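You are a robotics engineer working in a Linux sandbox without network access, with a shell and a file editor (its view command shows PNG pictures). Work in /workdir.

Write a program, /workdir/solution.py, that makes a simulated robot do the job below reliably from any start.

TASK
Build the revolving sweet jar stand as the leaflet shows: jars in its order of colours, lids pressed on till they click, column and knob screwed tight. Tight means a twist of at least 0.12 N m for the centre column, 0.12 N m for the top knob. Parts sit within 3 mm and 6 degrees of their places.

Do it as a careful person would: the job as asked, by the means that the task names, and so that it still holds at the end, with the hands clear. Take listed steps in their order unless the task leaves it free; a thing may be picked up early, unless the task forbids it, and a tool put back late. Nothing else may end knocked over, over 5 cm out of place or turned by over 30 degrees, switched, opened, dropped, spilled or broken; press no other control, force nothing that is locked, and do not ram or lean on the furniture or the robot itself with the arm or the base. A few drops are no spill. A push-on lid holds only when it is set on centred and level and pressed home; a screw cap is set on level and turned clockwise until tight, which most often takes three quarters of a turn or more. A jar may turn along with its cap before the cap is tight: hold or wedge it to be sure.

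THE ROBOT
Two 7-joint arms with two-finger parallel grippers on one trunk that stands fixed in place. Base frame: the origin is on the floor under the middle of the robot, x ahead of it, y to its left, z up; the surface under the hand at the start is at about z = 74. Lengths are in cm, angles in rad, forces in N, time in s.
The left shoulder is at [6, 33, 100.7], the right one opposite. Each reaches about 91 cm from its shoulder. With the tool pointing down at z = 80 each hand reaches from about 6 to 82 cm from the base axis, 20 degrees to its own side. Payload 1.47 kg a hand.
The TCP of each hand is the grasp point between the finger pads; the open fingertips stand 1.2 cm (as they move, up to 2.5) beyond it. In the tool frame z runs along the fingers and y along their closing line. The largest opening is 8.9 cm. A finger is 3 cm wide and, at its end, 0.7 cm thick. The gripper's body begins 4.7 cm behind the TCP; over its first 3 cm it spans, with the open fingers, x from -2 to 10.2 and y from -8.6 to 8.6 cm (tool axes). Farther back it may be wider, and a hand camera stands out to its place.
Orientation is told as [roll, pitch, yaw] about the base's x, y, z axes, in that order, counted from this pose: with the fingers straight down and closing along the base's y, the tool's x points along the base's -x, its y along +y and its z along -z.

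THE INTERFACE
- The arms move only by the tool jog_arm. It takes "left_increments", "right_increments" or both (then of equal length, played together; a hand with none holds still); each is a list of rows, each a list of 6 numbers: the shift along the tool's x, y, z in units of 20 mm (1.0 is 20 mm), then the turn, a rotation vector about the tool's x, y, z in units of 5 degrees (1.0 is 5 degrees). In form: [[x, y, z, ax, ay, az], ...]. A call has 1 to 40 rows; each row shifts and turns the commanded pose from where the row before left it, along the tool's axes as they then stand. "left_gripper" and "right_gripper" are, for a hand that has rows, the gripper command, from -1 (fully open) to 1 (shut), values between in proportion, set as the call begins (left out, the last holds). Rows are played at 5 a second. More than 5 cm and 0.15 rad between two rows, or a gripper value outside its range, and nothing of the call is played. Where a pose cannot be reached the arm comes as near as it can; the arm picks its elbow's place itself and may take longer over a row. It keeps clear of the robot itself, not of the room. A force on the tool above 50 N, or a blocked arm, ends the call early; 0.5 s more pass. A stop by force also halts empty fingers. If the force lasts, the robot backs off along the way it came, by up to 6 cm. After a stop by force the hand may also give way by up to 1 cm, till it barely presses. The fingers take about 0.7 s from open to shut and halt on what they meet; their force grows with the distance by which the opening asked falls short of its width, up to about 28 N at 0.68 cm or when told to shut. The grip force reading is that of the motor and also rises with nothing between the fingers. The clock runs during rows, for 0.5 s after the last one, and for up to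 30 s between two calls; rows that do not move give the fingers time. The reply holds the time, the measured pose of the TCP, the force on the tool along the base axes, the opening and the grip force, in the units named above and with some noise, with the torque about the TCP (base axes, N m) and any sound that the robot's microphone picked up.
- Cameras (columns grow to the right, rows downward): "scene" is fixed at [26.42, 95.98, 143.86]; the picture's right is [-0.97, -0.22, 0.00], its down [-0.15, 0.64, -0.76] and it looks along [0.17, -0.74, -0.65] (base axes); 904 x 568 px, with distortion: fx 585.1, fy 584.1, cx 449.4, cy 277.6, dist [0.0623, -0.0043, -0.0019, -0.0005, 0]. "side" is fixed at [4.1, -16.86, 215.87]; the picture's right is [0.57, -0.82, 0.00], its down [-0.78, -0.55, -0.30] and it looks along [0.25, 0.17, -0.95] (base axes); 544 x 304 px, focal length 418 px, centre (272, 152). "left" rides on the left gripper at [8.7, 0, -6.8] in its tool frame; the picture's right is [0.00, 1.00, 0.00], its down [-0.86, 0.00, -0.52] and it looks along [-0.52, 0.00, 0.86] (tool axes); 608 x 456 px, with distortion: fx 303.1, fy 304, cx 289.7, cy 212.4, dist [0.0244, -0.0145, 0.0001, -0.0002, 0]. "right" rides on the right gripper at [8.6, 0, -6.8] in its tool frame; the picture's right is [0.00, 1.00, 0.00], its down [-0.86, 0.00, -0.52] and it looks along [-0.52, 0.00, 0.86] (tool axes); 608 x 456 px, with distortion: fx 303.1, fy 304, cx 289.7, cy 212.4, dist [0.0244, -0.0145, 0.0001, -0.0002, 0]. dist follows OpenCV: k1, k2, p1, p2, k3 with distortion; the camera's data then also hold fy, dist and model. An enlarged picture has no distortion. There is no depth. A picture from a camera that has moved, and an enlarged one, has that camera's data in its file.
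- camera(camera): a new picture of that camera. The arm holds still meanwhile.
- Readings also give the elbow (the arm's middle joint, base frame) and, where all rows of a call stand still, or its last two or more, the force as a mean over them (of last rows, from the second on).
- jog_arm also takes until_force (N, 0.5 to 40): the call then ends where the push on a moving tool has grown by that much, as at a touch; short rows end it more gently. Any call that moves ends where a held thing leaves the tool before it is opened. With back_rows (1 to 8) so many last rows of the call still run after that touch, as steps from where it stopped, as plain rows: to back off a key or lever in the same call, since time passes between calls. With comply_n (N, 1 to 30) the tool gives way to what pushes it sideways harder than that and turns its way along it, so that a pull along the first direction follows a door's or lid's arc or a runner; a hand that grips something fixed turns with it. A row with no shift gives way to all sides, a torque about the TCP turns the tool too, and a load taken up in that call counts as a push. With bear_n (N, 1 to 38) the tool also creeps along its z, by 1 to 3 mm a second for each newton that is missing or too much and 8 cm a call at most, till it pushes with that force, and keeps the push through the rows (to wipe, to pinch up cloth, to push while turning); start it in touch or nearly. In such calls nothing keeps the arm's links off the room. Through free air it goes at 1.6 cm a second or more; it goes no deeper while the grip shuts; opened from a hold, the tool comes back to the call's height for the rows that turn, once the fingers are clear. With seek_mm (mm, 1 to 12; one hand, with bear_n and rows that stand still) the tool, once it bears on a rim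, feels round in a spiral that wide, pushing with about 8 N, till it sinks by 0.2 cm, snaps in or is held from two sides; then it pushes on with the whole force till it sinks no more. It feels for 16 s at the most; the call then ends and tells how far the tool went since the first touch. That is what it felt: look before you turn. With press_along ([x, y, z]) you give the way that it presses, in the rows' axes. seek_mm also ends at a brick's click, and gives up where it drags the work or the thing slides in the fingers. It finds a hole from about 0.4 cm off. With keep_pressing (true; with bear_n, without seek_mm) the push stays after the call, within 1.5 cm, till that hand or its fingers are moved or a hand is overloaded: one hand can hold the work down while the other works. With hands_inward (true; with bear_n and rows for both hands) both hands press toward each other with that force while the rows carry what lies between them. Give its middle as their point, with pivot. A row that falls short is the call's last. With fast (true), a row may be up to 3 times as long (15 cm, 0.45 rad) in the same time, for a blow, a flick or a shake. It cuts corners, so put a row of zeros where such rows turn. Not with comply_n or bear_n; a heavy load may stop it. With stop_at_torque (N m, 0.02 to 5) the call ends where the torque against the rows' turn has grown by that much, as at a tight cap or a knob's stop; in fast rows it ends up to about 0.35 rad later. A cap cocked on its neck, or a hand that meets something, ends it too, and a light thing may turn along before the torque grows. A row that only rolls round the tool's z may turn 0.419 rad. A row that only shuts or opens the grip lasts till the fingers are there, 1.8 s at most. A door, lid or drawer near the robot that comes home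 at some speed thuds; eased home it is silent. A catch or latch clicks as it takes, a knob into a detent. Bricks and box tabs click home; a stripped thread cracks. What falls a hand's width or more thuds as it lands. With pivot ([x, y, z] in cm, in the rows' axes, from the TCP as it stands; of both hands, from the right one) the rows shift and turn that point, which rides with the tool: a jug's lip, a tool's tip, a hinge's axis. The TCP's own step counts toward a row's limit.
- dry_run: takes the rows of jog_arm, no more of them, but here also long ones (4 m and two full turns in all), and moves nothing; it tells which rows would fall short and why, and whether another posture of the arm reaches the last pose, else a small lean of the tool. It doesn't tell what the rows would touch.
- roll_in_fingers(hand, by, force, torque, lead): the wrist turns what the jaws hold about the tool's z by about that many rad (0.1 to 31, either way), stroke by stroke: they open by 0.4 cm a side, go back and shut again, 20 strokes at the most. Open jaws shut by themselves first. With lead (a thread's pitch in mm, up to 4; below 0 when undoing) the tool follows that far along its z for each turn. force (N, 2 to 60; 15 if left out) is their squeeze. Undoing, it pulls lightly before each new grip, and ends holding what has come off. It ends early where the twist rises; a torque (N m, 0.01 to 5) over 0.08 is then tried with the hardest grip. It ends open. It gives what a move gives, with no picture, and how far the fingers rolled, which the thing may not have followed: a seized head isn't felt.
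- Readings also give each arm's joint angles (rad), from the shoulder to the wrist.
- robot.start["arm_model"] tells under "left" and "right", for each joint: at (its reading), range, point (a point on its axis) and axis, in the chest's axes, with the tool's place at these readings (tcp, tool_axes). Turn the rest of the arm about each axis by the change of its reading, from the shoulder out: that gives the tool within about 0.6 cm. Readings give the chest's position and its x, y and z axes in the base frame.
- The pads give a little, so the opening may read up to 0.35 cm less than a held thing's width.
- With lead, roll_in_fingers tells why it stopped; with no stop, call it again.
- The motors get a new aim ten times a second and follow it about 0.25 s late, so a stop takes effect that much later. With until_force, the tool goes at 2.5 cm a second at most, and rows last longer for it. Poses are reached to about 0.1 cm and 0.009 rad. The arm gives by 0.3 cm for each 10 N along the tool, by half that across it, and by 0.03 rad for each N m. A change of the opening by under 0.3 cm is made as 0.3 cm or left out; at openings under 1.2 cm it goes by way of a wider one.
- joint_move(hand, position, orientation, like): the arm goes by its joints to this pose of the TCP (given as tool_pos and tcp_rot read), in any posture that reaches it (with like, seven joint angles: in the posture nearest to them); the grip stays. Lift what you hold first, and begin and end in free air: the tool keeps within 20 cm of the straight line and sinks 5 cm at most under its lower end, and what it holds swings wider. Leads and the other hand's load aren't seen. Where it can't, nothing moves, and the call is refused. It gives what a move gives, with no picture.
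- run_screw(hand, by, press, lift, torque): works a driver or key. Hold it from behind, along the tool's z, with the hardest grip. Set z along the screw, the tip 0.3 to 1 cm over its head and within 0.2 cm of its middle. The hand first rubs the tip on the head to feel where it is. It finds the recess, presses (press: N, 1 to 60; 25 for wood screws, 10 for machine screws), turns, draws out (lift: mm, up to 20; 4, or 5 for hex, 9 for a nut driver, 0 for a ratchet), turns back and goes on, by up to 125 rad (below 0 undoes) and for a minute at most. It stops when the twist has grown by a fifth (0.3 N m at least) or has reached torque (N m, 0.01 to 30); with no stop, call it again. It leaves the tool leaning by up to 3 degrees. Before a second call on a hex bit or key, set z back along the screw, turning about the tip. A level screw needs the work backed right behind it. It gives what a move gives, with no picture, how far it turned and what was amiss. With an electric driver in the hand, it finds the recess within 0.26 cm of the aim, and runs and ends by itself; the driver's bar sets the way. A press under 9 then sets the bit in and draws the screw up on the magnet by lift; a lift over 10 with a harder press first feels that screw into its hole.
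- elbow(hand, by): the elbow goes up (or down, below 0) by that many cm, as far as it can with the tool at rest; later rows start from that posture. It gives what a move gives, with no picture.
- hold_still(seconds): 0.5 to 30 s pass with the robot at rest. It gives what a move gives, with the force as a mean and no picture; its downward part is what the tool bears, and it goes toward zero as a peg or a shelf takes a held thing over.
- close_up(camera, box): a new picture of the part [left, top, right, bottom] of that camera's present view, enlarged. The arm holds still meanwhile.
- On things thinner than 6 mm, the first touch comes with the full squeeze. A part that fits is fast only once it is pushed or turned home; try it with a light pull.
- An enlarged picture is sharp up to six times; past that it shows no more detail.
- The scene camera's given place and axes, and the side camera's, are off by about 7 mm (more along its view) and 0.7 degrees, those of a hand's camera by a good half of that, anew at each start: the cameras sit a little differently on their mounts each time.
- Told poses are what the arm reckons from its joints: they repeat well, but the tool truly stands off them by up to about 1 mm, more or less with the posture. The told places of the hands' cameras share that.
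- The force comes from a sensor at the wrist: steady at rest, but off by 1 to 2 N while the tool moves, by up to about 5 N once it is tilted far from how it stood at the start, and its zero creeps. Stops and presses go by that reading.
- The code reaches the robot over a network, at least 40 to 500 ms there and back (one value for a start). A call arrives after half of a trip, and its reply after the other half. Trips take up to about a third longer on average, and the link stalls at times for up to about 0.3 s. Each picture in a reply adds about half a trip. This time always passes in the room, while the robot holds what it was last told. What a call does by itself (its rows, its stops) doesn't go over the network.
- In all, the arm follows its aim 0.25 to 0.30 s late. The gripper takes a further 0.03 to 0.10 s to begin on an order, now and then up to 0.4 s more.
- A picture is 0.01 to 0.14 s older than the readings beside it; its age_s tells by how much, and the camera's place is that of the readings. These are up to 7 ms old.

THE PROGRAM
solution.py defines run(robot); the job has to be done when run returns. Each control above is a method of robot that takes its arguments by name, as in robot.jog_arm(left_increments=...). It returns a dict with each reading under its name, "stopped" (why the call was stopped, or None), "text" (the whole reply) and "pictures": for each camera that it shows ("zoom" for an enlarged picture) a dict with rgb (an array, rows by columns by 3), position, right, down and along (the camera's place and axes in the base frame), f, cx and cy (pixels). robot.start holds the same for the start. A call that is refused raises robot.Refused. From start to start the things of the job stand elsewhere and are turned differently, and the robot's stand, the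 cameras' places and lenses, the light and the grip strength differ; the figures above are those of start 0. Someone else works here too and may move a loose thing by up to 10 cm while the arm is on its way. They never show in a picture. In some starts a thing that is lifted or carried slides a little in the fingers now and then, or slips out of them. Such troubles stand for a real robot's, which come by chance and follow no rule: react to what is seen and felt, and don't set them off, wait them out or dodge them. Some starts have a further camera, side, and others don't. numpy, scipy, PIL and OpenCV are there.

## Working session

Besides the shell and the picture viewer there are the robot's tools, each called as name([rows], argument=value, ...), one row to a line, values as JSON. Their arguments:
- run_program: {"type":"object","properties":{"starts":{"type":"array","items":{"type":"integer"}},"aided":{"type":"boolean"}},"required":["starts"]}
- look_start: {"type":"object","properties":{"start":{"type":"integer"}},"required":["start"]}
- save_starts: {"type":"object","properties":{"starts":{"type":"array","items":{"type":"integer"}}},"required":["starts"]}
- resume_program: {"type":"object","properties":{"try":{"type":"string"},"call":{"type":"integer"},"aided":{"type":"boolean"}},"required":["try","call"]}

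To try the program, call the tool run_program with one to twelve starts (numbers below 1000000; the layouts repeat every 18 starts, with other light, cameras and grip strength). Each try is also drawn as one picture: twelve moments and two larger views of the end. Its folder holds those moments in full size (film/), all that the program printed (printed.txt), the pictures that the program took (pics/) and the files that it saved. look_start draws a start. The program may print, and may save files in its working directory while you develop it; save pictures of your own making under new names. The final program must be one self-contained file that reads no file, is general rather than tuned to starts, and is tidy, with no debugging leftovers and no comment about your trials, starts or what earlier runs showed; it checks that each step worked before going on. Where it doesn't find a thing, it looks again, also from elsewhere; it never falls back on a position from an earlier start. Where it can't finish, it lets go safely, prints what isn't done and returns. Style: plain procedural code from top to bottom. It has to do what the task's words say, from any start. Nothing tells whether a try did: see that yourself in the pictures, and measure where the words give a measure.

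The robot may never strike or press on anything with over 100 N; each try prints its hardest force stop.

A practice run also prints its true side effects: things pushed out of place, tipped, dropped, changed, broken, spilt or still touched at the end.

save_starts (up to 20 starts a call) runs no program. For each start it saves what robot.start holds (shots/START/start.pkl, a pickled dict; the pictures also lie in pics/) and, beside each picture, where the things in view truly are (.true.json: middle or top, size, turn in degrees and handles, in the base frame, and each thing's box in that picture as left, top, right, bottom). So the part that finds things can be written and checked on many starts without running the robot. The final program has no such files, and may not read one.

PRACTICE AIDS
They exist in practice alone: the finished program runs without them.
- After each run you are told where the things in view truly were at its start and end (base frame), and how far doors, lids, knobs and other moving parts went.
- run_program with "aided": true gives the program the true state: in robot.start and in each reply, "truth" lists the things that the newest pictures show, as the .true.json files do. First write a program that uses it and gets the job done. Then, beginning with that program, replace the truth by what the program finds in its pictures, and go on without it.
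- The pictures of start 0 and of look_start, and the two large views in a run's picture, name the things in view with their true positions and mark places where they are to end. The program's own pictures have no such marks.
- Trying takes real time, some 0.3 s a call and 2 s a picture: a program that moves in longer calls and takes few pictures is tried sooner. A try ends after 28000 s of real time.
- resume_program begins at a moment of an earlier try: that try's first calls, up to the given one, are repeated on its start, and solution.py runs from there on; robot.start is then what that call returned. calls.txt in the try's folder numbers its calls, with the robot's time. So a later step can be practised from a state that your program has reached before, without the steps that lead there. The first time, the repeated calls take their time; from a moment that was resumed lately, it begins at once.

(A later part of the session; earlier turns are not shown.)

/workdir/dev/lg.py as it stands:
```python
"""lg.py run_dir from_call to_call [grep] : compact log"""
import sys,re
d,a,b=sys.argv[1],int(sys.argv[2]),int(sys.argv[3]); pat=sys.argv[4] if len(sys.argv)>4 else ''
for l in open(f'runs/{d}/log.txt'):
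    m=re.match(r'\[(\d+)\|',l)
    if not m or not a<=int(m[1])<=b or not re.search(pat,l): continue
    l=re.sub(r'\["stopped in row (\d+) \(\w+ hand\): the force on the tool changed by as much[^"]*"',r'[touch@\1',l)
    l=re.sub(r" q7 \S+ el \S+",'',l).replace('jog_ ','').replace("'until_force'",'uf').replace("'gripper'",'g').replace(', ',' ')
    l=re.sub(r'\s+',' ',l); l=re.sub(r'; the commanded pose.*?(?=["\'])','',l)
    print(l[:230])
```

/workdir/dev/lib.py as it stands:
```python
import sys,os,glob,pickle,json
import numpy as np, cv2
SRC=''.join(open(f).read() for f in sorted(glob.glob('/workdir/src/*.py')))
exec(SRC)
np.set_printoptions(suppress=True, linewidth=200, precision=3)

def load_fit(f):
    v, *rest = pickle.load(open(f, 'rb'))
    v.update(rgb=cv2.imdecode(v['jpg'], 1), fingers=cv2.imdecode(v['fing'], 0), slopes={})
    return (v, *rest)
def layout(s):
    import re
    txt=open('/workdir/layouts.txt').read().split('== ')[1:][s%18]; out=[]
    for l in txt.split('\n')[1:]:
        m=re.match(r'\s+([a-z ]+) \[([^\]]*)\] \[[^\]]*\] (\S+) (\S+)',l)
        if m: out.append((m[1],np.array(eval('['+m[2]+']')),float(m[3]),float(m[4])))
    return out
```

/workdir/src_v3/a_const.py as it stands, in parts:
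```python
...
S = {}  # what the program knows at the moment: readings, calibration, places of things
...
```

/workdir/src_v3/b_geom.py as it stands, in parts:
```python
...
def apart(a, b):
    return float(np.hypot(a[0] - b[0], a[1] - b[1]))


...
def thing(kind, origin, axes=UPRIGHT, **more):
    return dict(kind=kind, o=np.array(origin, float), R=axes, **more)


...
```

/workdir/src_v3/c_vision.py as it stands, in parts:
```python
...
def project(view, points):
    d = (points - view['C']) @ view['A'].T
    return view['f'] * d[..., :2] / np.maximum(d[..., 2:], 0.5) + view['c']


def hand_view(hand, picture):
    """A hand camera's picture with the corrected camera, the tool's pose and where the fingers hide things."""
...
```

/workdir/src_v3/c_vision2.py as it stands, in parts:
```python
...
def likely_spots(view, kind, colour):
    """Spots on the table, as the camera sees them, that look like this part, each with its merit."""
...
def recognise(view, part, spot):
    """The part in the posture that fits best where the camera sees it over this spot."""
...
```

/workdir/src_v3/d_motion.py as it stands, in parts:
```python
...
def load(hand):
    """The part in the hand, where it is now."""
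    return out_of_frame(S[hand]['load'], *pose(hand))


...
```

run_program(starts=[10,11,13,15,16,17,18,19,20,21,22,23], aided=true)

```text
start 10: the program ran to its end; ended at 1170 s after 494 calls; force stops 0; side effects: none; picture: runs/025_start10/film.png
truly, at the start (base frame, cm): jar stand foot middle [45.1, 22.6, 77.8], turned -97.0 degrees; thrust bearing middle [65.6, 33.1, 74.5], turned 85.0 degrees; large jar carrier middle [48.2, 42.6, 75.5], turned -89.0 degrees; red sweet jar middle [57.5, 58.4, 77.1], turned 84.0 degrees; yellow sweet jar middle [32.0, -26.6, 77.1], turned -151.0 degrees; green sweet jar middle [31.5, 53.8, 77.1], turned 19.0 degrees; purple sweet jar middle [52.8, -24.6, 77.1], turned 105.0 degrees; thrust bearing middle [28.5, 20.7, 74.5], turned -95.0 degrees; small jar carrier middle [45.5, -7.7, 75.5], turned -88.0 degrees; orange sweet jar middle [30.7, 42.8, 77.1], turned -69.0 degrees; blue sweet jar middle [30.4, -16.4, 77.1], turned -65.0 degrees; white sweet jar middle [59.6, -8.3, 77.1], turned 79.0 degrees; centre column middle [63.6, 42.8, 75.6], turned -47.0 degrees; top knob middle [47.5, 10.5, 75.3], turned 170.0 degrees; jar lid middle [47.4, 65.0, 75.3], turned 94.0 degrees; jar lid middle [31.1, 31.0, 75.3], turned -131.0 degrees
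truly, at the end (base frame, cm): jar stand foot middle [45.1, 22.6, 77.8], turned -97.0 degrees; thrust bearing middle [45.0, 22.7, 88.5], turned 83.0 degrees; large jar carrier middle [45.0, 22.7, 78.9], turned -88.0 degrees; red sweet jar middle [49.1, 27.3, 80.9], turned 104.0 degrees; yellow sweet jar middle [40.6, 26.9, 80.9], turned 70.0 degrees; green sweet jar middle [40.8, 18.2, 80.9], turned -114.0 degrees; purple sweet jar middle [49.6, 18.6, 80.9], turned 171.0 degrees; thrust bearing middle [45.1, 22.7, 76.9], turned -94.0 degrees; small jar carrier middle [45.0, 22.7, 90.5], turned -52.0 degrees; orange sweet jar middle [44.4, 27.9, 92.5], turned -179.0 degrees; blue sweet jar middle [40.9, 19.4, 92.5], turned -36.0 degrees; white sweet jar middle [49.9, 20.6, 92.5], turned 0.0 degrees; centre column middle [45.1, 22.6, 86.9], turned -25.0 degrees; top knob middle [45.1, 22.6, 93.9], turned 147.0 degrees; jar lid middle [44.4, 27.9, 96.1], turned 96.0 degrees; jar lid middle [40.6, 26.9, 84.5], turned 75.0 degrees
The stand is built.

start 11: the program ran to its end; ended at 1008 s after 472 calls; force stops 0; side effects: none; picture: runs/025_start11/film.png
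truly, at the start (base frame, cm): jar stand foot middle [53.1, 11.4, 77.8], turned -83.0 degrees; thrust bearing middle [70.2, 62.7, 74.5], turned -161.0 degrees; large jar carrier middle [55.7, 41.7, 75.5], turned -94.0 degrees; red sweet jar middle [48.2, 69.4, 77.1], turned 76.0 degrees; yellow sweet jar middle [40.1, -27.6, 77.1], turned 27.0 degrees; green sweet jar middle [39.9, 51.7, 77.1], turned -171.0 degrees; purple sweet jar middle [76.7, -33.0, 77.1], turned 7.0 degrees; thrust bearing middle [74.6, -9.6, 74.5], turned 3.0 degrees; small jar carrier middle [58.3, -8.5, 75.5], turned -90.0 degrees; orange sweet jar middle [41.1, 37.9, 77.1], turned -83.0 degrees; blue sweet jar middle [44.3, -4.2, 77.1], turned -19.0 degrees; white sweet jar middle [62.4, -36.7, 77.1], turned -29.0 degrees; centre column middle [78.6, 40.0, 75.6], turned 157.0 degrees; top knob middle [70.5, 5.0, 75.3], turned -154.0 degrees; jar lid middle [56.7, 56.1, 75.3], turned -101.0 degrees; jar lid middle [40.4, 27.6, 75.3], turned 178.0 degrees
truly, at the end (base frame, cm): 
Trouble: the red jar slipped out of the fingers
Trouble: the purple jar slipped out of the fingers
Trouble: the bearing 2 slipped out of the fingers
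Trouble: the bearing 2 was not where the fingers went
Trouble: no hand can get at the bearing 2
Trouble: no hand can get at the bearing 2
Trouble: no hand can get at the bearing 2
Trouble: the bearing 2 could not be made out
Not done: the upper bearing, the small carrier, the knob, the orange jar, the blue jar, the white jar, setting on the lid of the orange jar, pressing the lid of the orange jar, setting on the lid of the blue jar, pressing the lid of the blue jar, setting on the lid of the white jar, pressing the lid of the white jar

start 13: the program ran to its end; ended at 1194 s after 584 calls; force stops 0; side effects: none; picture: runs/025_start13/film.png
truly, at the start (base frame, cm): jar stand foot middle [50.1, 17.9, 77.8], turned -98.0 degrees; thrust bearing middle [62.2, 22.2, 74.5], turned 155.0 degrees; large jar carrier middle [54.2, 40.7, 75.5], turned -94.0 degrees; red sweet jar middle [37.0, 54.2, 77.1], turned -88.0 degrees; yellow sweet jar middle [33.7, -8.9, 77.1], turned 166.0 degrees; green sweet jar middle [39.2, 64.7, 77.1], turned 103.0 degrees; purple sweet jar middle [44.7, -31.6, 77.1], turned 81.0 degrees; thrust bearing middle [77.2, 26.1, 74.5], turned 46.0 degrees; small jar carrier middle [51.4, -4.8, 75.5], turned -99.0 degrees; orange sweet jar middle [39.3, 43.6, 77.1], turned 2.0 degrees; blue sweet jar middle [37.6, -20.7, 77.1], turned -54.0 degrees; white sweet jar middle [53.5, -23.9, 77.1], turned -73.0 degrees; centre column middle [67.5, 3.6, 75.6], turned 57.0 degrees; top knob middle [69.0, -10.2, 75.3], turned -40.0 degrees; jar lid middle [68.1, 56.2, 75.3], turned -88.0 degrees; jar lid middle [33.6, 33.8, 75.3], turned 30.0 degrees
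truly, at the end (base frame, cm): jar stand foot middle [50.1, 17.9, 77.8], turned -98.0 degrees; thrust bearing middle [50.1, 17.9, 76.9], turned 157.0 degrees; large jar carrier middle [50.1, 17.9, 78.9], turned -93.0 degrees; red sweet jar middle [54.7, 22.1, 80.9], turned 146.0 degrees; yellow sweet jar middle [46.0, 22.6, 80.9], turned 129.0 degrees; green sweet jar middle [45.4, 13.8, 80.9], turned -33.0 degrees; purple sweet jar middle [54.1, 13.3, 80.9], turned 154.0 degrees; thrust bearing middle [50.1, 17.9, 88.5], turned 110.0 degrees; small jar carrier middle [50.1, 18.0, 90.5], turned -106.0 degrees; orange sweet jar middle [53.8, 21.6, 92.5], turned 19.0 degrees; blue sweet jar middle [45.1, 19.3, 92.5], turned -66.0 degrees; white sweet jar middle [51.4, 12.8, 92.5], turned -145.0 degrees; centre column middle [50.1, 17.9, 86.9], turned -114.0 degrees; top knob middle [50.1, 17.9, 93.9], turned -146.0 degrees; jar lid middle [45.1, 19.3, 96.1], turned -86.0 degrees; jar lid middle [54.1, 13.3, 84.5], turned -111.0 degrees
Trouble: the bearing 1 slipped out of the fingers
Trouble: the white jar slipped out of the fingers
The stand is built.

start 15: the program ran to its end; ended at 1149 s after 505 calls; force stops 0; side effects: none; picture: runs/025_start15/film.png
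truly, at the start (base frame, cm): jar stand foot middle [52.9, 19.5, 77.8], turned -101.0 degrees; thrust bearing middle [78.1, 34.3, 74.5], turned 177.0 degrees; large jar carrier middle [51.6, 44.5, 75.5], turned 174.0 degrees; red sweet jar middle [44.6, 60.4, 77.1], turned -100.0 degrees; yellow sweet jar middle [33.7, -1.9, 77.1], turned -87.0 degrees; green sweet jar middle [62.9, 65.9, 77.1], turned 84.0 degrees; purple sweet jar middle [67.8, -12.1, 77.1], turned -83.0 degrees; thrust bearing middle [68.0, 34.5, 74.5], turned -93.0 degrees; small jar carrier middle [50.6, -0.9, 75.5], turned -77.0 degrees; orange sweet jar middle [33.3, 40.3, 77.1], turned -89.0 degrees; blue sweet jar middle [36.4, -29.0, 77.1], turned -130.0 degrees; white sweet jar middle [38.2, -16.4, 77.1], turned -138.0 degrees; centre column middle [66.6, 13.4, 75.6], turned -104.0 degrees; top knob middle [71.9, 1.4, 75.3], turned 132.0 degrees; jar lid middle [35.9, 63.0, 75.3], turned 43.0 degrees; jar lid middle [34.5, 32.7, 75.3], turned -90.0 degrees
truly, at the end (base frame, cm): jar stand foot middle [52.8, 19.5, 77.8], turned -101.0 degrees; thrust bearing middle [52.8, 19.6, 88.5], turned 112.0 degrees; large jar carrier middle [52.8, 19.6, 78.9], turned 179.0 degrees; red sweet jar middle [57.2, 23.9, 80.9], turned -84.0 degrees; yellow sweet jar middle [48.7, 24.0, 80.9], turned -42.0 degrees; green sweet jar middle [48.3, 15.3, 80.9], turned -21.0 degrees; purple sweet jar middle [57.2, 15.2, 80.9], turned -140.0 degrees; thrust bearing middle [52.8, 19.6, 76.9], turned -92.0 degrees; small jar carrier middle [52.8, 19.6, 90.5], turned -82.0 degrees; orange sweet jar middle [54.7, 24.5, 92.5], turned -57.0 degrees; blue sweet jar middle [47.7, 18.8, 92.5], turned -129.0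 degrees; white sweet jar middle [56.0, 15.6, 92.5], turned 176.0 degrees; centre column middle [52.8, 19.5, 86.9], turned 91.0 degrees; top knob middle [52.8, 19.5, 93.9], turned 147.0 degrees; jar lid middle [56.0, 15.6, 96.1], turned 44.0 degrees; jar lid middle [57.2, 15.2, 84.5], turned -90.0 degrees
The stand is built.

start 16: the program ran to its end; ended at 1102 s after 537 calls; force stops 0; side effects: none; picture: runs/025_start16/film.png
truly, at the start (base frame, cm): jar stand foot middle [48.1, 24.8, 77.8], turned 0.0 degrees; thrust bearing middle [64.6, 11.2, 74.5], turned -129.0 degrees; large jar carrier middle [48.3, 48.5, 75.5], turned -90.0 degrees; red sweet jar middle [56.6, 74.5, 77.1], turned -77.0 degrees; yellow sweet jar middle [30.1, 0.7, 77.1], turned -83.0 degrees; green sweet jar middle [59.5, 66.0, 77.1], turned 64.0 degrees; purple sweet jar middle [29.4, -22.3, 77.1], turned -24.0 degrees; thrust bearing middle [60.2, 34.0, 74.5], turned 139.0 degrees; small jar carrier middle [46.3, 2.1, 75.5], turned -108.0 degrees; orange sweet jar middle [33.0, 47.9, 77.1], turned -152.0 degrees; blue sweet jar middle [29.3, -7.8, 77.1], turned -147.0 degrees; white sweet jar middle [44.6, -22.4, 77.1], turned 173.0 degrees; centre column middle [65.9, 35.6, 75.6], turned 86.0 degrees; top knob middle [61.7, 19.9, 75.3], turned 74.0 degrees; jar lid middle [38.1, 66.4, 75.3], turned -128.0 degrees; jar lid middle [33.6, 39.4, 75.3], turned -120.0 degrees
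truly, at the end (base frame, cm): jar stand foot middle [42.6, 19.0, 77.8], turned -4.0 degrees; thrust bearing middle [42.6, 19.1, 88.5], turned -80.0 degrees; large jar carrier middle [42.6, 19.0, 78.9], turned -87.0 degrees; red sweet jar middle [46.8, 23.5, 80.9], turned -83.0 degrees; yellow sweet jar middle [38.1, 23.0, 80.9], turned -42.0 degrees; green sweet jar middle [38.5, 14.4, 80.9], turned -34.0 degrees; purple sweet jar middle [47.2, 14.9, 80.9], turned -32.0 degrees; thrust bearing middle [42.6, 19.0, 76.9], turned 129.0 degrees; small jar carrier middle [42.6, 19.0, 90.5], turned 69.0 degrees; orange sweet jar middle [38.6, 15.6, 92.5], turned -140.0 degrees; blue sweet jar middle [47.5, 17.0, 92.5], turned -165.0 degrees; white sweet jar middle [41.8, 24.2, 92.5], turned 95.0 degrees; centre column middle [42.6, 19.0, 86.9], turned -95.0 degrees; top knob middle [42.6, 19.0, 93.9], turned 147.0 degrees; jar lid middle [41.8, 24.2, 96.1], turned -140.0 degrees; jar lid middle [38.5, 14.4, 84.5], turned -99.0 degrees
The stand is built.

start 17: the program ran to its end; ended at 808 s after 413 calls; force stops 0; side effects: none; picture: runs/025_start17/film.png
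truly, at the start (base frame, cm): jar stand foot middle [54.6, 23.2, 77.8], turned -97.0 degrees; thrust bearing middle [73.3, 43.9, 74.5], turned 156.0 degrees; large jar carrier middle [56.7, 44.9, 75.5], turned 4.0 degrees; red sweet jar middle [54.7, 81.4, 77.1], turned 151.0 degrees; yellow sweet jar middle [46.6, -3.5, 77.1], turned 68.0 degrees; green sweet jar middle [47.7, 72.6, 77.1], turned 98.0 degrees; purple sweet jar middle [41.7, -18.6, 77.1], turned -35.0 degrees; thrust bearing middle [69.9, 31.2, 74.5], turned -4.0 degrees; small jar carrier middle [68.2, 2.6, 75.5], turned -82.0 degrees; orange sweet jar middle [41.9, 57.7, 77.1], turned 71.0 degrees; blue sweet jar middle [66.6, -13.3, 77.1], turned -180.0 degrees; white sweet jar middle [57.4, -17.7, 77.1], turned 166.0 degrees; centre column middle [70.2, 23.4, 75.6], turned 6.0 degrees; top knob middle [46.4, 3.9, 75.3], turned 94.0 degrees; jar lid middle [56.9, 66.6, 75.3], turned 167.0 degrees; jar lid middle [42.5, 38.8, 75.3], turned -93.0 degrees
truly, at the end (base frame, cm): jar stand foot middle [54.6, 23.2, 77.8], turned -97.0 degrees; thrust bearing middle [54.6, 23.2, 76.9], turned 155.0 degrees; large jar carrier middle [54.6, 23.2, 78.9], turned 6.0 degrees; red sweet jar middle [58.3, 28.0, 80.9], turned 170.0 degrees; yellow sweet jar middle [49.9, 27.1, 80.9], turned -62.0 degrees; green sweet jar middle [50.6, 18.6, 80.9], turned -63.0 degrees; purple sweet jar middle [59.4, 19.3, 80.9], turned -47.0 degrees; thrust bearing middle [69.9, 31.2, 74.5], turned -5.0 degrees; small jar carrier middle [68.2, 2.6, 75.5], turned -82.0 degrees; orange sweet jar middle [41.9, 57.7, 77.1], turned 71.0 degrees; blue sweet jar middle [66.6, -13.3, 77.1], turned -180.0 degrees; white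 sweet jar middle [57.4, -17.7, 77.1], turned 166.0 degrees; centre column middle [54.6, 23.2, 86.9], turned 73.0 degrees; top knob middle [46.4, 3.9, 75.3], turned 94.0 degrees; jar lid middle [56.9, 66.6, 75.3], turned 167.0 degrees; jar lid middle [50.6, 18.6, 84.5], turned -112.0 degrees
Trouble: the bearing 2 could not be made out
Trouble: the bearing 2 could not be made out
Trouble: the bearing 2 could not be made out
Trouble: the bearing 2 could not be made out
Trouble: the bearing 2 could not be made out
Trouble: the bearing 2 could not be made out
Not done: the upper bearing, the small carrier, the knob, the orange jar, the blue jar, the white jar, setting on the lid of the orange jar, pressing the lid of the orange jar, setting on the lid of the blue jar, pressing the lid of the blue jar, setting on the lid of the white jar, pressing the lid of the white jar

start 18: the program ran to its end; ended at 1048 s after 454 calls; force stops 0; side effects: none; picture: runs/025_start18/film.png
truly, at the start (base frame, cm): jar stand foot middle [46.5, 16.5, 77.8], turned -102.0 degrees; thrust bearing middle [66.9, 23.0, 74.5], turned -74.0 degrees; large jar carrier middle [47.5, 39.1, 75.5], turned -96.0 degrees; red sweet jar middle [50.2, 61.9, 77.1], turned 146.0 degrees; yellow sweet jar middle [42.4, -10.6, 77.1], turned -84.0 degrees; green sweet jar middle [41.3, 55.4, 77.1], turned 166.0 degrees; purple sweet jar middle [30.4, -32.6, 77.1], turned 35.0 degrees; thrust bearing middle [44.5, 2.7, 74.5], turned 79.0 degrees; small jar carrier middle [56.5, -10.9, 75.5], turned 96.0 degrees; orange sweet jar middle [30.7, 37.8, 77.1], turned -112.0 degrees; blue sweet jar middle [53.7, -29.5, 77.1], turned -105.0 degrees; white sweet jar middle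 [30.1, -12.9, 77.1], turned -152.0 degrees; centre column middle [58.3, 21.0, 80.3], turned -90.0 degrees; top knob middle [60.6, 13.3, 75.3], turned -28.0 degrees; jar lid middle [66.2, 32.1, 75.3], turned -67.0 degrees; jar lid middle [32.5, 21.7, 75.3], turned 115.0 degrees
truly, at the end (base frame, cm): jar stand foot middle [46.4, 16.5, 77.8], turned -103.0 degrees; thrust bearing middle [46.4, 16.5, 88.5], turned -75.0 degrees; large jar carrier middle [46.4, 16.6, 78.9], turned -116.0 degrees; red sweet jar middle [52.3, 18.5, 80.9], turned 167.0 degrees; yellow sweet jar middle [44.3, 22.3, 80.9], turned -11.0 degrees; green sweet jar middle [40.6, 14.6, 80.9], turned 37.0 degrees; purple sweet jar middle [48.3, 10.7, 80.9], turned -3.0 degrees; thrust bearing middle [46.5, 16.5, 76.9], turned 106.0 degrees; small jar carrier middle [46.5, 16.6, 90.5], turned 96.0 degrees; orange sweet jar middle [51.7, 17.2, 92.5], turned -102.0 degrees; blue sweet jar middle [43.3, 20.7, 92.5], turned -153.0 degrees; white sweet jar middle [44.3, 11.8, 92.5], turned 119.0 degrees; centre column middle [46.4, 16.5, 86.9], turned -90.0 degrees; top knob middle [46.4, 16.5, 93.9], turned 122.0 degrees; jar lid middle [40.6, 14.6, 84.5], turned -84.0 degrees; jar lid middle [52.3, 18.5, 84.5], turned 48.0 degrees
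The stand is built.

start 19: the program ran to its end; ended at 1162 s after 569 calls; force stops 0; side effects: none; picture: runs/025_start19/film.png
truly, at the start (base frame, cm): jar stand foot middle [40.1, 21.6, 77.8], turned -93.0 degrees; thrust bearing middle [64.7, 35.5, 74.5], turned 47.0 degrees; large jar carrier middle [43.8, 46.4, 75.5], turned -89.0 degrees; red sweet jar middle [26.0, 75.2, 77.1], turned 38.0 degrees; yellow sweet jar middle [28.0, -5.1, 77.1], turned -88.0 degrees; green sweet jar middle [28.1, 49.2, 77.1], turned -69.0 degrees; purple sweet jar middle [44.7, -17.0, 77.1], turned 156.0 degrees; thrust bearing middle [55.7, -13.3, 74.5], turned 59.0 degrees; small jar carrier middle [46.2, -0.5, 75.5], turned -86.0 degrees; orange sweet jar middle [36.8, 61.8, 77.1], turned -47.0 degrees; blue sweet jar middle [31.1, -21.4, 77.1], turned -91.0 degrees; white sweet jar middle [45.0, -27.0, 77.1], turned 75.0 degrees; centre column middle [55.1, 21.0, 75.6], turned 74.0 degrees; top knob middle [61.4, -5.5, 75.3], turned 26.0 degrees; jar lid middle [65.1, 63.3, 75.3], turned 121.0 degrees; jar lid middle [26.4, 39.6, 75.3], turned 20.0 degrees
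truly, at the end (base frame, cm): jar stand foot middle [40.1, 21.6, 77.8], turned -93.0 degrees; thrust bearing middle [40.1, 21.7, 76.9], turned 47.0 degrees; large jar carrier middle [40.1, 21.7, 78.9], turned -85.0 degrees; red sweet jar middle [44.0, 26.4, 80.9], turned 92.0 degrees; yellow sweet jar middle [35.4, 25.6, 80.9], turned 15.0 degrees; green sweet jar middle [36.1, 17.1, 80.9], turned 166.0 degrees; purple sweet jar middle [44.9, 17.7, 80.9], turned -171.0 degrees; thrust bearing middle [40.1, 21.7, 88.5], turned 70.0 degrees; small jar carrier middle [40.1, 21.7, 90.5], turned -82.0 degrees; orange sweet jar middle [42.1, 26.6, 92.5], turned -13.0 degrees; blue sweet jar middle [35.0, 20.9, 92.5], turned 29.0 degrees; white sweet jar middle [43.4, 17.5, 92.5], turned 26.0 degrees; centre column middle [40.1, 21.6, 86.9], turned -108.0 degrees; top knob middle [40.1, 21.6, 93.9], turned -32.0 degrees; jar lid middle [35.0, 20.9, 96.1], turned 123.0 degrees; jar lid middle [36.1, 17.1, 84.5], turned 0.0 degrees
The stand is built.

start 20: the program ran to its end; ended at 1142 s after 543 calls; force stops 0; side effects: none; picture: runs/025_start20/film.png
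truly, at the start (base frame, cm): jar stand foot middle [56.0, 21.6, 77.8], turned -91.0 degrees; thrust bearing middle [63.6, 59.1, 74.5], turned 68.0 degrees; large jar carrier middle [60.0, 45.0, 75.5], turned -89.0 degrees; red sweet jar middle [55.3, 62.9, 77.1], turned -13.0 degrees; yellow sweet jar middle [40.8, -2.9, 77.1], turned -91.0 degrees; green sweet jar middle [45.2, 51.2, 77.1], turned -175.0 degrees; purple sweet jar middle [43.3, -20.4, 77.1], turned 42.0 degrees; thrust bearing middle [77.8, 40.1, 74.5], turned 34.0 degrees; small jar carrier middle [65.1, -5.8, 75.5], turned -56.0 degrees; orange sweet jar middle [52.8, 76.0, 77.1], turned -64.0 degrees; blue sweet jar middle [44.0, -11.1, 77.1], turned 72.0 degrees; white sweet jar middle [71.3, -26.6, 77.1], turned 142.0 degrees; centre column middle [70.6, 14.6, 75.6], turned -136.0 degrees; top knob middle [48.6, -2.3, 75.3], turned 30.0 degrees; jar lid middle [43.2, 64.5, 75.3], turned 27.0 degrees; jar lid middle [41.0, 35.5, 75.3], turned -116.0 degrees
truly, at the end (base frame, cm): jar stand foot middle [56.1, 21.6, 77.8], turned -91.0 degrees; thrust bearing middle [56.1, 21.5, 88.5], turned 68.0 degrees; large jar carrier middle [56.0, 21.6, 78.9], turned -87.0 degrees; red sweet jar middle [60.0, 26.2, 80.9], turned 0.0 degrees; yellow sweet jar middle [51.4, 25.8, 80.9], turned 40.0 degrees; green sweet jar middle [51.9, 17.0, 80.9], turned 27.0 degrees; purple sweet jar middle [60.6, 17.4, 80.9], turned 84.0 degrees; thrust bearing middle [56.0, 21.5, 76.9], turned 78.0 degrees; small jar carrier middle [56.0, 21.6, 90.5], turned -56.0 degrees; orange sweet jar middle [55.7, 26.8, 92.5], turned -142.0 degrees; blue sweet jar middle [51.6, 18.8, 92.5], turned 102.0 degrees; white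 sweet jar middle [60.8, 19.2, 92.5], turned 113.0 degrees; centre column middle [56.1, 21.6, 86.9], turned 89.0 degrees; top knob middle [56.1, 21.6, 93.9], turned 121.0 degrees; jar lid middle [51.6, 18.8, 96.1], turned 26.0 degrees; jar lid middle [60.6, 17.4, 84.5], turned -167.0 degrees
The stand is built.

start 21: the program ran to its end; ended at 1038 s after 508 calls; force stops 0; side effects: none; picture: runs/025_start21/film.png
truly, at the start (base frame, cm): jar stand foot middle [47.9, 16.9, 77.8], turned -92.0 degrees; thrust bearing middle [71.0, 39.3, 74.5], turned 33.0 degrees; large jar carrier middle [49.2, 40.0, 75.5], turned -90.0 degrees; red sweet jar middle [55.2, 58.2, 77.1], turned 35.0 degrees; yellow sweet jar middle [35.8, -0.6, 77.1], turned -92.0 degrees; green sweet jar middle [43.1, 60.2, 77.1], turned 17.0 degrees; purple sweet jar middle [38.0, -21.2, 77.1], turned 96.0 degrees; thrust bearing middle [66.5, 3.9, 74.5], turned 127.0 degrees; small jar carrier middle [49.6, -0.9, 75.5], turned -88.0 degrees; orange sweet jar middle [34.7, 47.3, 77.1], turned -16.0 degrees; blue sweet jar middle [45.4, -17.6, 77.1], turned -81.0 degrees; white sweet jar middle [47.1, -26.3, 77.1], turned 139.0 degrees; centre column middle [66.8, 29.9, 75.6], turned -149.0 degrees; top knob middle [66.9, 19.0, 75.3], turned -11.0 degrees; jar lid middle [77.6, 48.4, 75.3], turned 106.0 degrees; jar lid middle [34.8, 32.7, 75.3], turned 120.0 degrees
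truly, at the end (base frame, cm): jar stand foot middle [47.9, 16.9, 77.8], turned -92.0 degrees; thrust bearing middle [47.8, 17.0, 88.5], turned 30.0 degrees; large jar carrier middle [47.9, 17.0, 78.9], turned -88.0 degrees; red sweet jar middle [52.0, 21.6, 80.9], turned 20.0 degrees; yellow sweet jar middle [43.4, 21.2, 80.9], turned 29.0 degrees; green sweet jar middle [43.6, 12.4, 80.9], turned -112.0 degrees; purple sweet jar middle [52.4, 12.7, 80.9], turned 67.0 degrees; thrust bearing middle [47.9, 16.9, 76.9], turned 128.0 degrees; small jar carrier middle [47.9, 17.0, 90.5], turned -91.0 degrees; orange sweet jar middle [50.6, 21.5, 92.5], turned 7.0 degrees; blue sweet jar middle [42.6, 17.0, 92.5], turned -41.0 degrees; white sweet jar middle [50.4, 12.4, 92.5], turned 80.0 degrees; centre column middle [47.9, 16.9, 86.9], turned 76.0 degrees; top knob middle [47.9, 16.9, 93.9], turned -13.0 degrees; jar lid middle [42.6, 17.0, 96.1], turned 78.0 degrees; jar lid middle [52.4, 12.7, 84.5], turned 76.0 degrees
The stand is built.

start 22: the program ran to its end; ended at 1225 s after 513 calls; force stops 0; side effects: none; picture: runs/025_start22/film.png
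truly, at the start (base frame, cm): jar stand foot middle [41.1, 25.2, 77.8], turned -56.0 degrees; thrust bearing middle [53.1, 64.5, 74.5], turned -168.0 degrees; large jar carrier middle [43.3, 48.5, 75.5], turned -90.0 degrees; red sweet jar middle [46.3, 63.0, 77.1], turned 28.0 degrees; yellow sweet jar middle [23.9, 10.4, 77.1], turned 28.0 degrees; green sweet jar middle [25.4, 59.0, 77.1], turned -87.0 degrees; purple sweet jar middle [27.5, -15.6, 77.1], turned -33.0 degrees; thrust bearing middle [57.2, 13.8, 74.5], turned 39.0 degrees; small jar carrier middle [41.1, 0.5, 75.5], turned -89.0 degrees; orange sweet jar middle [27.4, 50.5, 77.1], turned -94.0 degrees; blue sweet jar middle [62.1, -5.0, 77.1], turned 57.0 degrees; white sweet jar middle [39.7, -22.5, 77.1], turned 99.0 degrees; centre column middle [59.5, 43.5, 75.6], turned -48.0 degrees; top knob middle [25.9, 30.6, 75.3], turned -59.0 degrees; jar lid middle [64.8, 55.6, 75.3], turned 9.0 degrees; jar lid middle [35.5, 67.6, 75.3], turned 94.0 degrees
truly, at the end (base frame, cm): jar stand foot middle [44.0, 17.0, 77.8], turned -39.0 degrees; thrust bearing middle [43.9, 17.0, 88.5], turned -176.0 degrees; large jar carrier middle [44.0, 17.0, 78.9], turned -91.0 degrees; red sweet jar middle [48.5, 21.2, 80.9], turned 39.0 degrees; yellow sweet jar middle [39.8, 21.3, 80.9], turned 100.0 degrees; green sweet jar middle [39.5, 12.7, 80.9], turned 76.0 degrees; purple sweet jar middle [48.3, 12.5, 80.9], turned 10.0 degrees; thrust bearing middle [44.0, 17.0, 76.9], turned 130.0 degrees; small jar carrier middle [43.9, 17.0, 90.5], turned -40.0 degrees; orange sweet jar middle [42.1, 21.8, 92.5], turned 168.0 degrees; blue sweet jar middle [40.5, 13.0, 92.5], turned -124.0 degrees; white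 sweet jar middle [49.0, 16.1, 92.5], turned 88.0 degrees; centre column middle [44.0, 17.0, 86.9], turned 101.0 degrees; top knob middle [44.0, 17.0, 93.9], turned -62.0 degrees; jar lid middle [42.1, 21.8, 96.1], turned 14.0 degrees; jar lid middle [40.5, 13.0, 96.1], turned 95.0 degrees
The stand is built.

start 23: the program ran to its end; ended at 1159 s after 527 calls; force stops 0; side effects: none; picture: runs/025_start23/film.png
truly, at the start (base frame, cm): jar stand foot middle [54.8, 28.7, 77.8], turned -105.0 degrees; thrust bearing middle [71.8, 37.5, 74.5], turned -162.0 degrees; large jar carrier middle [58.3, 48.5, 75.5], turned -90.0 degrees; red sweet jar middle [79.1, 55.0, 77.1], turned 24.0 degrees; yellow sweet jar middle [54.8, -27.6, 77.1], turned 168.0 degrees; green sweet jar middle [49.3, 73.4, 77.1], turned 2.0 degrees; purple sweet jar middle [48.1, 5.6, 77.1], turned 104.0 degrees; thrust bearing middle [67.9, -12.4, 74.5], turned -166.0 degrees; small jar carrier middle [64.3, 1.7, 75.5], turned -108.0 degrees; orange sweet jar middle [40.0, 46.3, 77.1], turned -35.0 degrees; blue sweet jar middle [41.2, -12.6, 77.1], turned 85.0 degrees; white sweet jar middle [45.0, -21.6, 77.1], turned 172.0 degrees; centre column middle [71.3, 23.9, 75.6], turned 108.0 degrees; top knob middle [71.3, 46.8, 75.3], turned -5.0 degrees; jar lid middle [42.2, 68.8, 75.3], turned -166.0 degrees; jar lid middle [37.5, 38.0, 75.3], turned -20.0 degrees
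truly, at the end (base frame, cm): jar stand foot middle [54.8, 28.7, 77.8], turned -105.0 degrees; thrust bearing middle [54.8, 28.7, 76.9], turned -158.0 degrees; large jar carrier middle [54.8, 28.7, 78.9], turned -89.0 degrees; red sweet jar middle [58.9, 33.1, 80.9], turned -6.0 degrees; yellow sweet jar middle [50.4, 33.1, 80.9], turned 2.0 degrees; green sweet jar middle [50.4, 24.5, 80.9], turned -96.0 degrees; purple sweet jar middle [59.2, 24.5, 80.9], turned 30.0 degrees; thrust bearing middle [54.8, 28.7, 88.5], turned -45.0 degrees; small jar carrier middle [54.8, 28.8, 90.5], turned -114.0 degrees; orange sweet jar middle [58.9, 31.8, 92.5], turned -3.0 degrees; blue sweet jar middle [49.9, 30.9, 92.5], turned 165.0 degrees; white sweet jar middle [55.3, 23.4, 92.5], turned 93.0 degrees; centre column middle [54.8, 28.7, 86.9], turned -42.0 degrees; top knob middle [54.8, 28.7, 93.9], turned 20.0 degrees; jar lid middle [49.9, 30.9, 96.1], turned -164.0 degrees; jar lid middle [59.2, 24.5, 84.5], turned 21.0 degrees
The stand is built.
```

```bash
cd /workdir && cp -r src src_v3 && python3 dev/lg.py 025_start17 0 999 'STEP|TROUBLE|LOSE|GRIP|SPOT|bearing|recognise' | grep -n -A14 "upper bearing" | cut -c1-190; python3 dev/lg.py 025_start17 0 30 'SPOT' | cut -c1-100; grep -o "bearing . [0-9-]*,[0-9-]* [0-9.]*" runs/025_start17/log.txt | head; echo; python3 dev/lg.py 025_start11 0 999 'STEP|TROUBLE|LOSE|GRIP|SPOT|bearing|recognise' | grep -A34 "upper bearing" | cut -c1-170
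```

```text
39:[282|572s] STEP add_bearing ('upper bearing',) real 1083s cpu 55s 
40-[285|576s] fit f060_c285_bearing o [41.79 -9.93 74.08] d [-1.81 -2.16 0. ] axis [0. 0. 1.] yaw 0.0 score 0.06 ERR? 
41-[285|576s] LOSE bearing 2 [43.6 -7.76 74.08] None since lift 26.5 
42-[288|580s] SPOTTED MISSING ['bearing 2'] 
43-[291|588s] SPOTTED MISSING ['bearing 2'] 
44-[296|601s] SPOTTED bearing 2 36,-39 0.80 MISSING [] 
45-[299|608s] fit f061_c299_bearing o [ 37.22 -38.46 75.58] d [1.6 0.35 0. ] axis [-1. 0.07 0. ] yaw 175.8 score 0.34 ERR? 
46-[299|608s] recognise [ 33.21 -38.43 75.58] [ 0.01 -1. 0. ] score 0.78 
47-[302|613s] fit f062_c302_bearing o [ 32.08 -40.25 75.58] d [-1.14 -1.82 0. ] axis [ 0.02 -1. 0. ] yaw -89.1 score 0.27 ERR? 
48-[302|613s] recognise [ 32.53 -39.61 75.58] [1. 0.01 0. ] score 0.81 
49-[305|618s] fit f063_c305_bearing o [ 29.29 -38.35 75.58] d [-3.24 1.26 0. ] axis [ 1. -0.05 0. ] yaw -2.7 score 0.24 ERR? 
50-[305|618s] recognise [ 33.93 -38.88 75.58] [-0. -1. 0.] score 0.75 
51-[308|623s] fit f064_c308_bearing o [ 32.67 -40.67 75.58] d [-1.26 -1.8 0. ] axis [-0.07 -1. 0. ] yaw -93.8 score 0.25 ERR? 
52-[308|623s] recognise [ 34.71 -39.79 75.58] [-1. -0. 0.] score 1.00 
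53-[311|629s] fit f065_c311_bearing o [ 35.31 -38.54 75.58] d [0.6 1.25 0. ] axis [-1. -0.02 0. ] yaw -178.7 score 0.44 ERR? 
[25|40s] SPOTTED foot 55,23 0.82 | large carrier 57,45 0.80 | small carrier 68,2 0.81 | red jar 55,8
bearing 1 73,44 0.88
bearing 2 44,-8 0.59
bearing 2 36,-39 0.80
bearing 2 35,-38 0.86
bearing 2 56,-43 0.78

[343|706s] STEP add_bearing ('upper bearing',) real 1200s cpu 55s 
[346|714s] fit f073_c346_bearing o [70.3 62.69 74.04] d [ 0.09 -0.22 0. ] axis [0. 0. 1.] yaw 0.0 score 0.87 ERR [ 0.1 -0.01 0.04] tilt 0 yaw -161.0 
[346|714s] GRIP bearing 2 left [0. 0. 0.] True 0.0 cost 1.33 
[350|720s] fit f074_c350_bearing o [70.06 62.68 73.82] d [-0.23 0.02 -0.22] axis [0.03 0. 1. ] yaw -0.0 score 0.70 ERR [-0.12 -0.02 -0.18] tilt 0 yaw -156.0 
[353|727s] LOSE bearing 2 [63.43 24.35 82.52] None since lift 4.8 
[353|727s] TROUBLE Trouble('the bearing 2 slipped out of the fingers') 
[356|730s] SPOTTED MISSING ['bearing 2'] 
[359|738s] SPOTTED bearing 2 88,24 0.82 MISSING [] 
[362|748s] fit f075_c362_bearing o [87.93 24.67 75.54] d [0. 0.55 0. ] axis [-0.09 1. 0. ] yaw 95.0 score 0.19 ERR? 
[362|748s] recognise [88.28 25.44 75.54] [-0.58 -0.82 0. ] score 0.50 
[365|752s] fit f076_c365_bearing o [88.01 22.07 75.54] d [-0.28 -3.37 0. ] axis [-0.57 -0.82 0. ] yaw -124.5 score 0.30 ERR? 
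[365|752s] recognise [87.86 24.47 75.54] [-1. 0.05 0. ] score 0.47 
[368|757s] fit f077_c368_bearing o [87.57 22.66 75.54] d [-0.29 -1.81 0. ] axis [-1. 0.03 0. ] yaw 178.5 score 0.29 ERR? 
[368|757s] recognise [87.37 23.33 75.54] [0.22 0.97 0. ] score 0.56 
[371|763s] fit f078_c371_bearing o [88.18 24.7 75.54] d [0.81 1.37 0. ] axis [0.22 0.98 0. ] yaw 77.3 score 0.29 ERR? 
[371|763s] recognise [88.45 25.36 75.54] [-0.73 -0.68 0. ] score 0.58 
[374|767s] fit f079_c374_bearing o [89.96 23.89 75.54] d [ 1.51 -1.46 0. ] axis [-0.64 -0.77 0. ] yaw -129.4 score 0.25 ERR? 
[374|767s] recognise [88.54 25.25 75.54] [-0.68 -0.73 0. ] score 0.50 
[374|767s] GRIP bearing 2 left [3.14 0.45 0.3 ] False 1.5707963267948963 cost 7.02 
[378|772s] LOSE bearing 2 [88.54 25.25 75.54] None since lift 50.6 
[378|772s] TROUBLE Trouble('the bearing 2 was not where the fingers went') 
[381|776s] SPOTTED MISSING ['bearing 2'] 
[384|784s] SPOTTED bearing 2 42,19 0.87 MISSING [] 
[390|802s] fit f080_c390_bearing o [46.01 17.36 75.54] d [ 3.75 -1.56 0. ] axis [-0.45 0.89 0. ] yaw 116.7 score 0.30 ERR? 
[390|802s] recognise [41.14 18.58 75.54] [ 1. -0.06 0. ] score 0.33 
[390|802s] LOSE bearing 2 [42.26 18.91 75.54] None since lift 30.0 
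[396|817s] SPOTTED bearing 2 63,8 0.77 MISSING [] 
[396|817s] LOSE bearing 2 [63.13 8.32 75.54] None since lift 44.8 
[396|817s] TROUBLE Trouble('no hand can get at the bearing 2') 
[399|823s] SPOTTED bearing 2 40,5 0.89 MISSING [] 
[402|831s] fit f081_c402_bearing o [39.85 4.69 75.54] d [-0.04 -0.11 0. ] axis [-0.4 0.92 0. ] yaw 113.7 score 0.00 ERR? 
[402|831s] recognise [38.98 4.69 75.54] [0.31 0.95 0. ] score 0.03 
[402|831s] LOSE bearing 2 [39.89 4.8 75.54] None since lift 58.6 
[405|837s] SPOTTED MISSING ['bearing 2'] 
[408|844s] SPOTTED bearing 2 57,25 0.82 MISSING [] 
```

```bash
cd /workdir && ls runs/025_start17/ | grep -v '^f[0-9]\|^state\|^w' ; ls runs/025_start17/pics | head -30 | tr '\n' ' '; python3 - <<'E'
import pickle,cv2,numpy as np,glob
ims=[]
fs=[f for f in sorted(glob.glob('runs/025_start17/pics/*.png'))]
wide=[f for f in fs if 'zoom' not in f and ('left' in f or 'right' in f)][:12]
print(wide)
for f in ['runs/025_start11/w356.pkl','runs/025_start11/w359.pkl','runs/025_start11/w384.pkl']:
    v=pickle.load(open(f,'rb'))
    im=v['rgb'][:,:,::-1].copy(); cv2.putText(im,f[-8:]+' '+v.get('name',''),(5,25),0,.8,(0,0,255),2)
    ims.append(im)
cv2.imwrite('/tmp/a.png',cv2.resize(np.hstack(ims),None,fx=.9,fy=.9,interpolation=cv2.INTER_AREA))
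E
```

```text
calls.txt
film
film.png
log.txt
pics
printed.txt
solution.py
000_left.json 000_left.png 000_right.json 000_right.png 000_scene.json 000_scene.png 000_side.json 000_side.png 007_right.json 007_right.png 008_zoom.json 008_zoom.png 009_zoom.json 009_zoom.png 010_right.json 010_right.png 014_right.json 014_right.png 020_left.json 020_left.png 021_zoom.json 021_zoom.png 022_zoom.json 022_zoom.png 023_left.json 023_left.png 027_left.json 027_left.png 031_left.json 031_left.png ['runs/025_start17/pics/000_left.png', 'runs/025_start17/pics/000_right.png', 'runs/025_start17/pics/007_right.png', 'runs/025_start17/pics/010_right.png', 'runs/025_start17/pics/014_right.png', 'runs/025_start17/pics/020_left.png', 'runs/025_start17/pics/023_left.png', 'runs/025_start17/pics/027_left.png', 'runs/025_start17/pics/031_left.png', 'runs/025_start17/pics/038_right.png', 'runs/025_start17/pics/041_right.png', 'runs/025_start17/pics/047_left.png']
```

View /tmp/a.png

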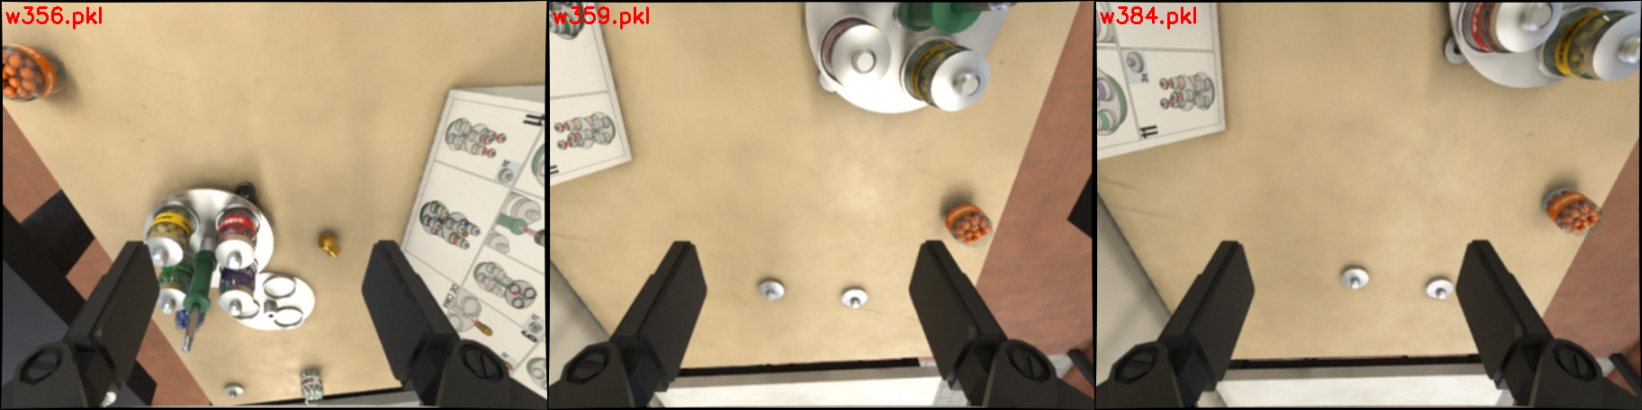

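```bash
cd /workdir && for d in runs/025_start*; do grep -B1 "slipped" $d/log.txt | grep LOSE | sed "s|^|$(basename $d) |" | cut -c1-140; done; python3 dev/lg.py 025_start11 349 353 | cut -c1-200; python3 dev/lg.py 025_start17 0 26 | grep -v SPOT | cut -c1-150; cat > dev/survey_views.py <<'E'
def survey_views(d):
    """rebuild the survey's views from a run's pictures"""
    st=pickle.load(open(sorted(glob.glob(d+'/state_*.pkl'))[1],'rb'))[0]
    S.clear(); S.update(st); S['reply']={'left_finger_gap':8.88,'right_finger_gap':8.88}
    out=[]; fs=sorted(glob.glob(d+'/pics/*.png'))
    for i,f in enumerate(fs):
        n=os.path.basename(f)
        if n.startswith('000') or 'zoom' in n: continue
        if 'zoom' in fs[i+1] and int(os.path.basename(fs[i+1])[:3])==int(n[:3])+1: continue
        pic=json.load(open(f[:-3]+'json')); pic['rgb']=cv2.imread(f)[:,:,::-1]
        out.append(hand_view(n[4:-4],pic))
        if len(out)==5: break
    return out
E
python3 - <<'E'
exec(open('/workdir/dev/lib.py').read()); exec(open('/workdir/dev/survey_views.py').read())
V=survey_views('runs/025_start17'); S['table']=74.0
ims=[]
for v in V:
    for m,s in likely_spots(v,'bearing',None):
        if min(apart(s,q) for q in ((69.9,31.2),(44,-8),(73.3,43.9)))<3:
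            r=recognise(v,thing('bearing',s,name='b',colour=None),s); print(v['C'],'%.2f'%m,s,r['o'],'%.2f'%r['score'])
    for q in ((69.9,31.2),(43.6,-7.8)):
        u=project(v,np.r_[q,75]).astype(int)
        if (u>0).all() and u[0]<608 and u[1]<456:
            ims.append(cv2.resize(cv2.copyMakeBorder(v['rgb'][:,:,::-1],50,50,50,50,0)[u[1]:u[1]+100,u[0]:u[0]+100],None,fx=2.5,fy=2.5,interpolation=cv2.INTER_CUBIC))
cv2.imwrite('/tmp/a.png',np.hstack(ims))
E
```

```text
025_start11 [126|335s] LOSE red jar [51.76 64.73 81.58] None since lift 2.2
025_start11 [192|452s] LOSE purple jar [ 73.05 -30.1   81.43] None since lift 2.0
025_start11 [353|727s] LOSE bearing 2 [63.43 24.35 82.52] None since lift 4.8
025_start13 [37|83s] LOSE bearing 1 [62.16 22.03 77.08] None since lift 83.0
025_start13 [470|1014s] LOSE white jar [54.12 -2.69 81.6 ] None since lift 2.0
[349|720s] l 1 {g: 1.0} [70.27 62.66 76.64] [0.0 0.008 -3.138] F [0.2 0.1 0.1] gap 2.77 
[350|720s] fit f074_c350_bearing o [70.06 62.68 73.82] d [-0.23 0.02 -0.22] axis [0.03 0. 1. ] yaw -0.0 score 0.70 ERR [-0.12 -0.02 -0.18] tilt 0 yaw -156.0 
[351|722s] l 3 [70.19 62.64 79.59] [0.002 0.008 -3.138] F [0.2 -0.1 -0.4] gap 2.77 
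[353|727s] l 32 [63.42 24.34 85.12] [-0.003 0.002 -3.138] F [0.0 0.0 0.2] gap 0.0 ['stopped in row 20 (left hand): the held thing left the tool'] 
[353|727s] LOSE bearing 2 [63.43 24.35 82.52] None since lift 4.8 
[353|727s] TROUBLE Trouble('the bearing 2 slipped out of the fingers') 
[0|0s] STEP survey () real 0s cpu 0s 
[2|8s] l 35 [37.61 50.25 109.97] [-0.001 0.005 -2.143] F [-0.1 -0.3 0.0] gap 8.88 
[4|17s] r 39 {g: -1.0} [46.01 -34.95 107.93] [-0.002 0.003 1.573] F [0.2 0.2 0.2] gap 8.88 
[10|22s] r 14 {g: -1.0} [47.98 -11.02 108.07] [0.004 0.0 1.572] F [0.1 0.2 0.3] gap 8.88 
[13|27s] r 21 [37.59 -50.24 109.79] [-0.004 -0.002 2.142] F [0.3 0.3 0.2] gap 8.88 
[15|31s] l 13 {g: -1.0} [44.06 71.01 108.01] [0.0 0.003 -1.576] F [-0.1 -0.2 0.1] gap 8.88 
[21|36s] l 15 {g: -1.0} [48.03 44.98 107.99] [0.001 0.002 -1.574] F [0.3 -0.4 0.0] gap 8.88 
[24|40s] l 14 {g: -1.0} [48.0 20.98 108.02] [0.001 0.002 -1.574] F [0.1 0.0 0.2] gap 8.88 
[ 44.731  79.25  114.689] 0.94 [73.8 43.2 74. ] [73.074 44.296 74.   ] 0.78
[ 44.731  79.25  114.689] 0.80 [73.  44.4 74. ] [73.066 44.296 74.   ] 0.81
[ 48.642  53.241 114.67 ] 1.04 [73.8 43.8 74. ] [73.257 44.061 74.   ] 0.88
[ 48.642  53.241 114.67 ] 0.77 [69.8 31.6 74. ] [69.719 31.394 74.   ] 0.61
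[ 48.642  53.241 114.67 ] 0.56 [70. 30. 74.] [69.721 31.394 74.   ] 0.62
[ 48.622  29.231 114.68 ] 0.83 [46.2 -8.6 74. ] [46.202 -7.606 74.   ] 0.46
[ 48.622  29.231 114.68 ] 0.58 [70.6 29.  74. ] [69.957 29.153 74.   ] 0.33
```

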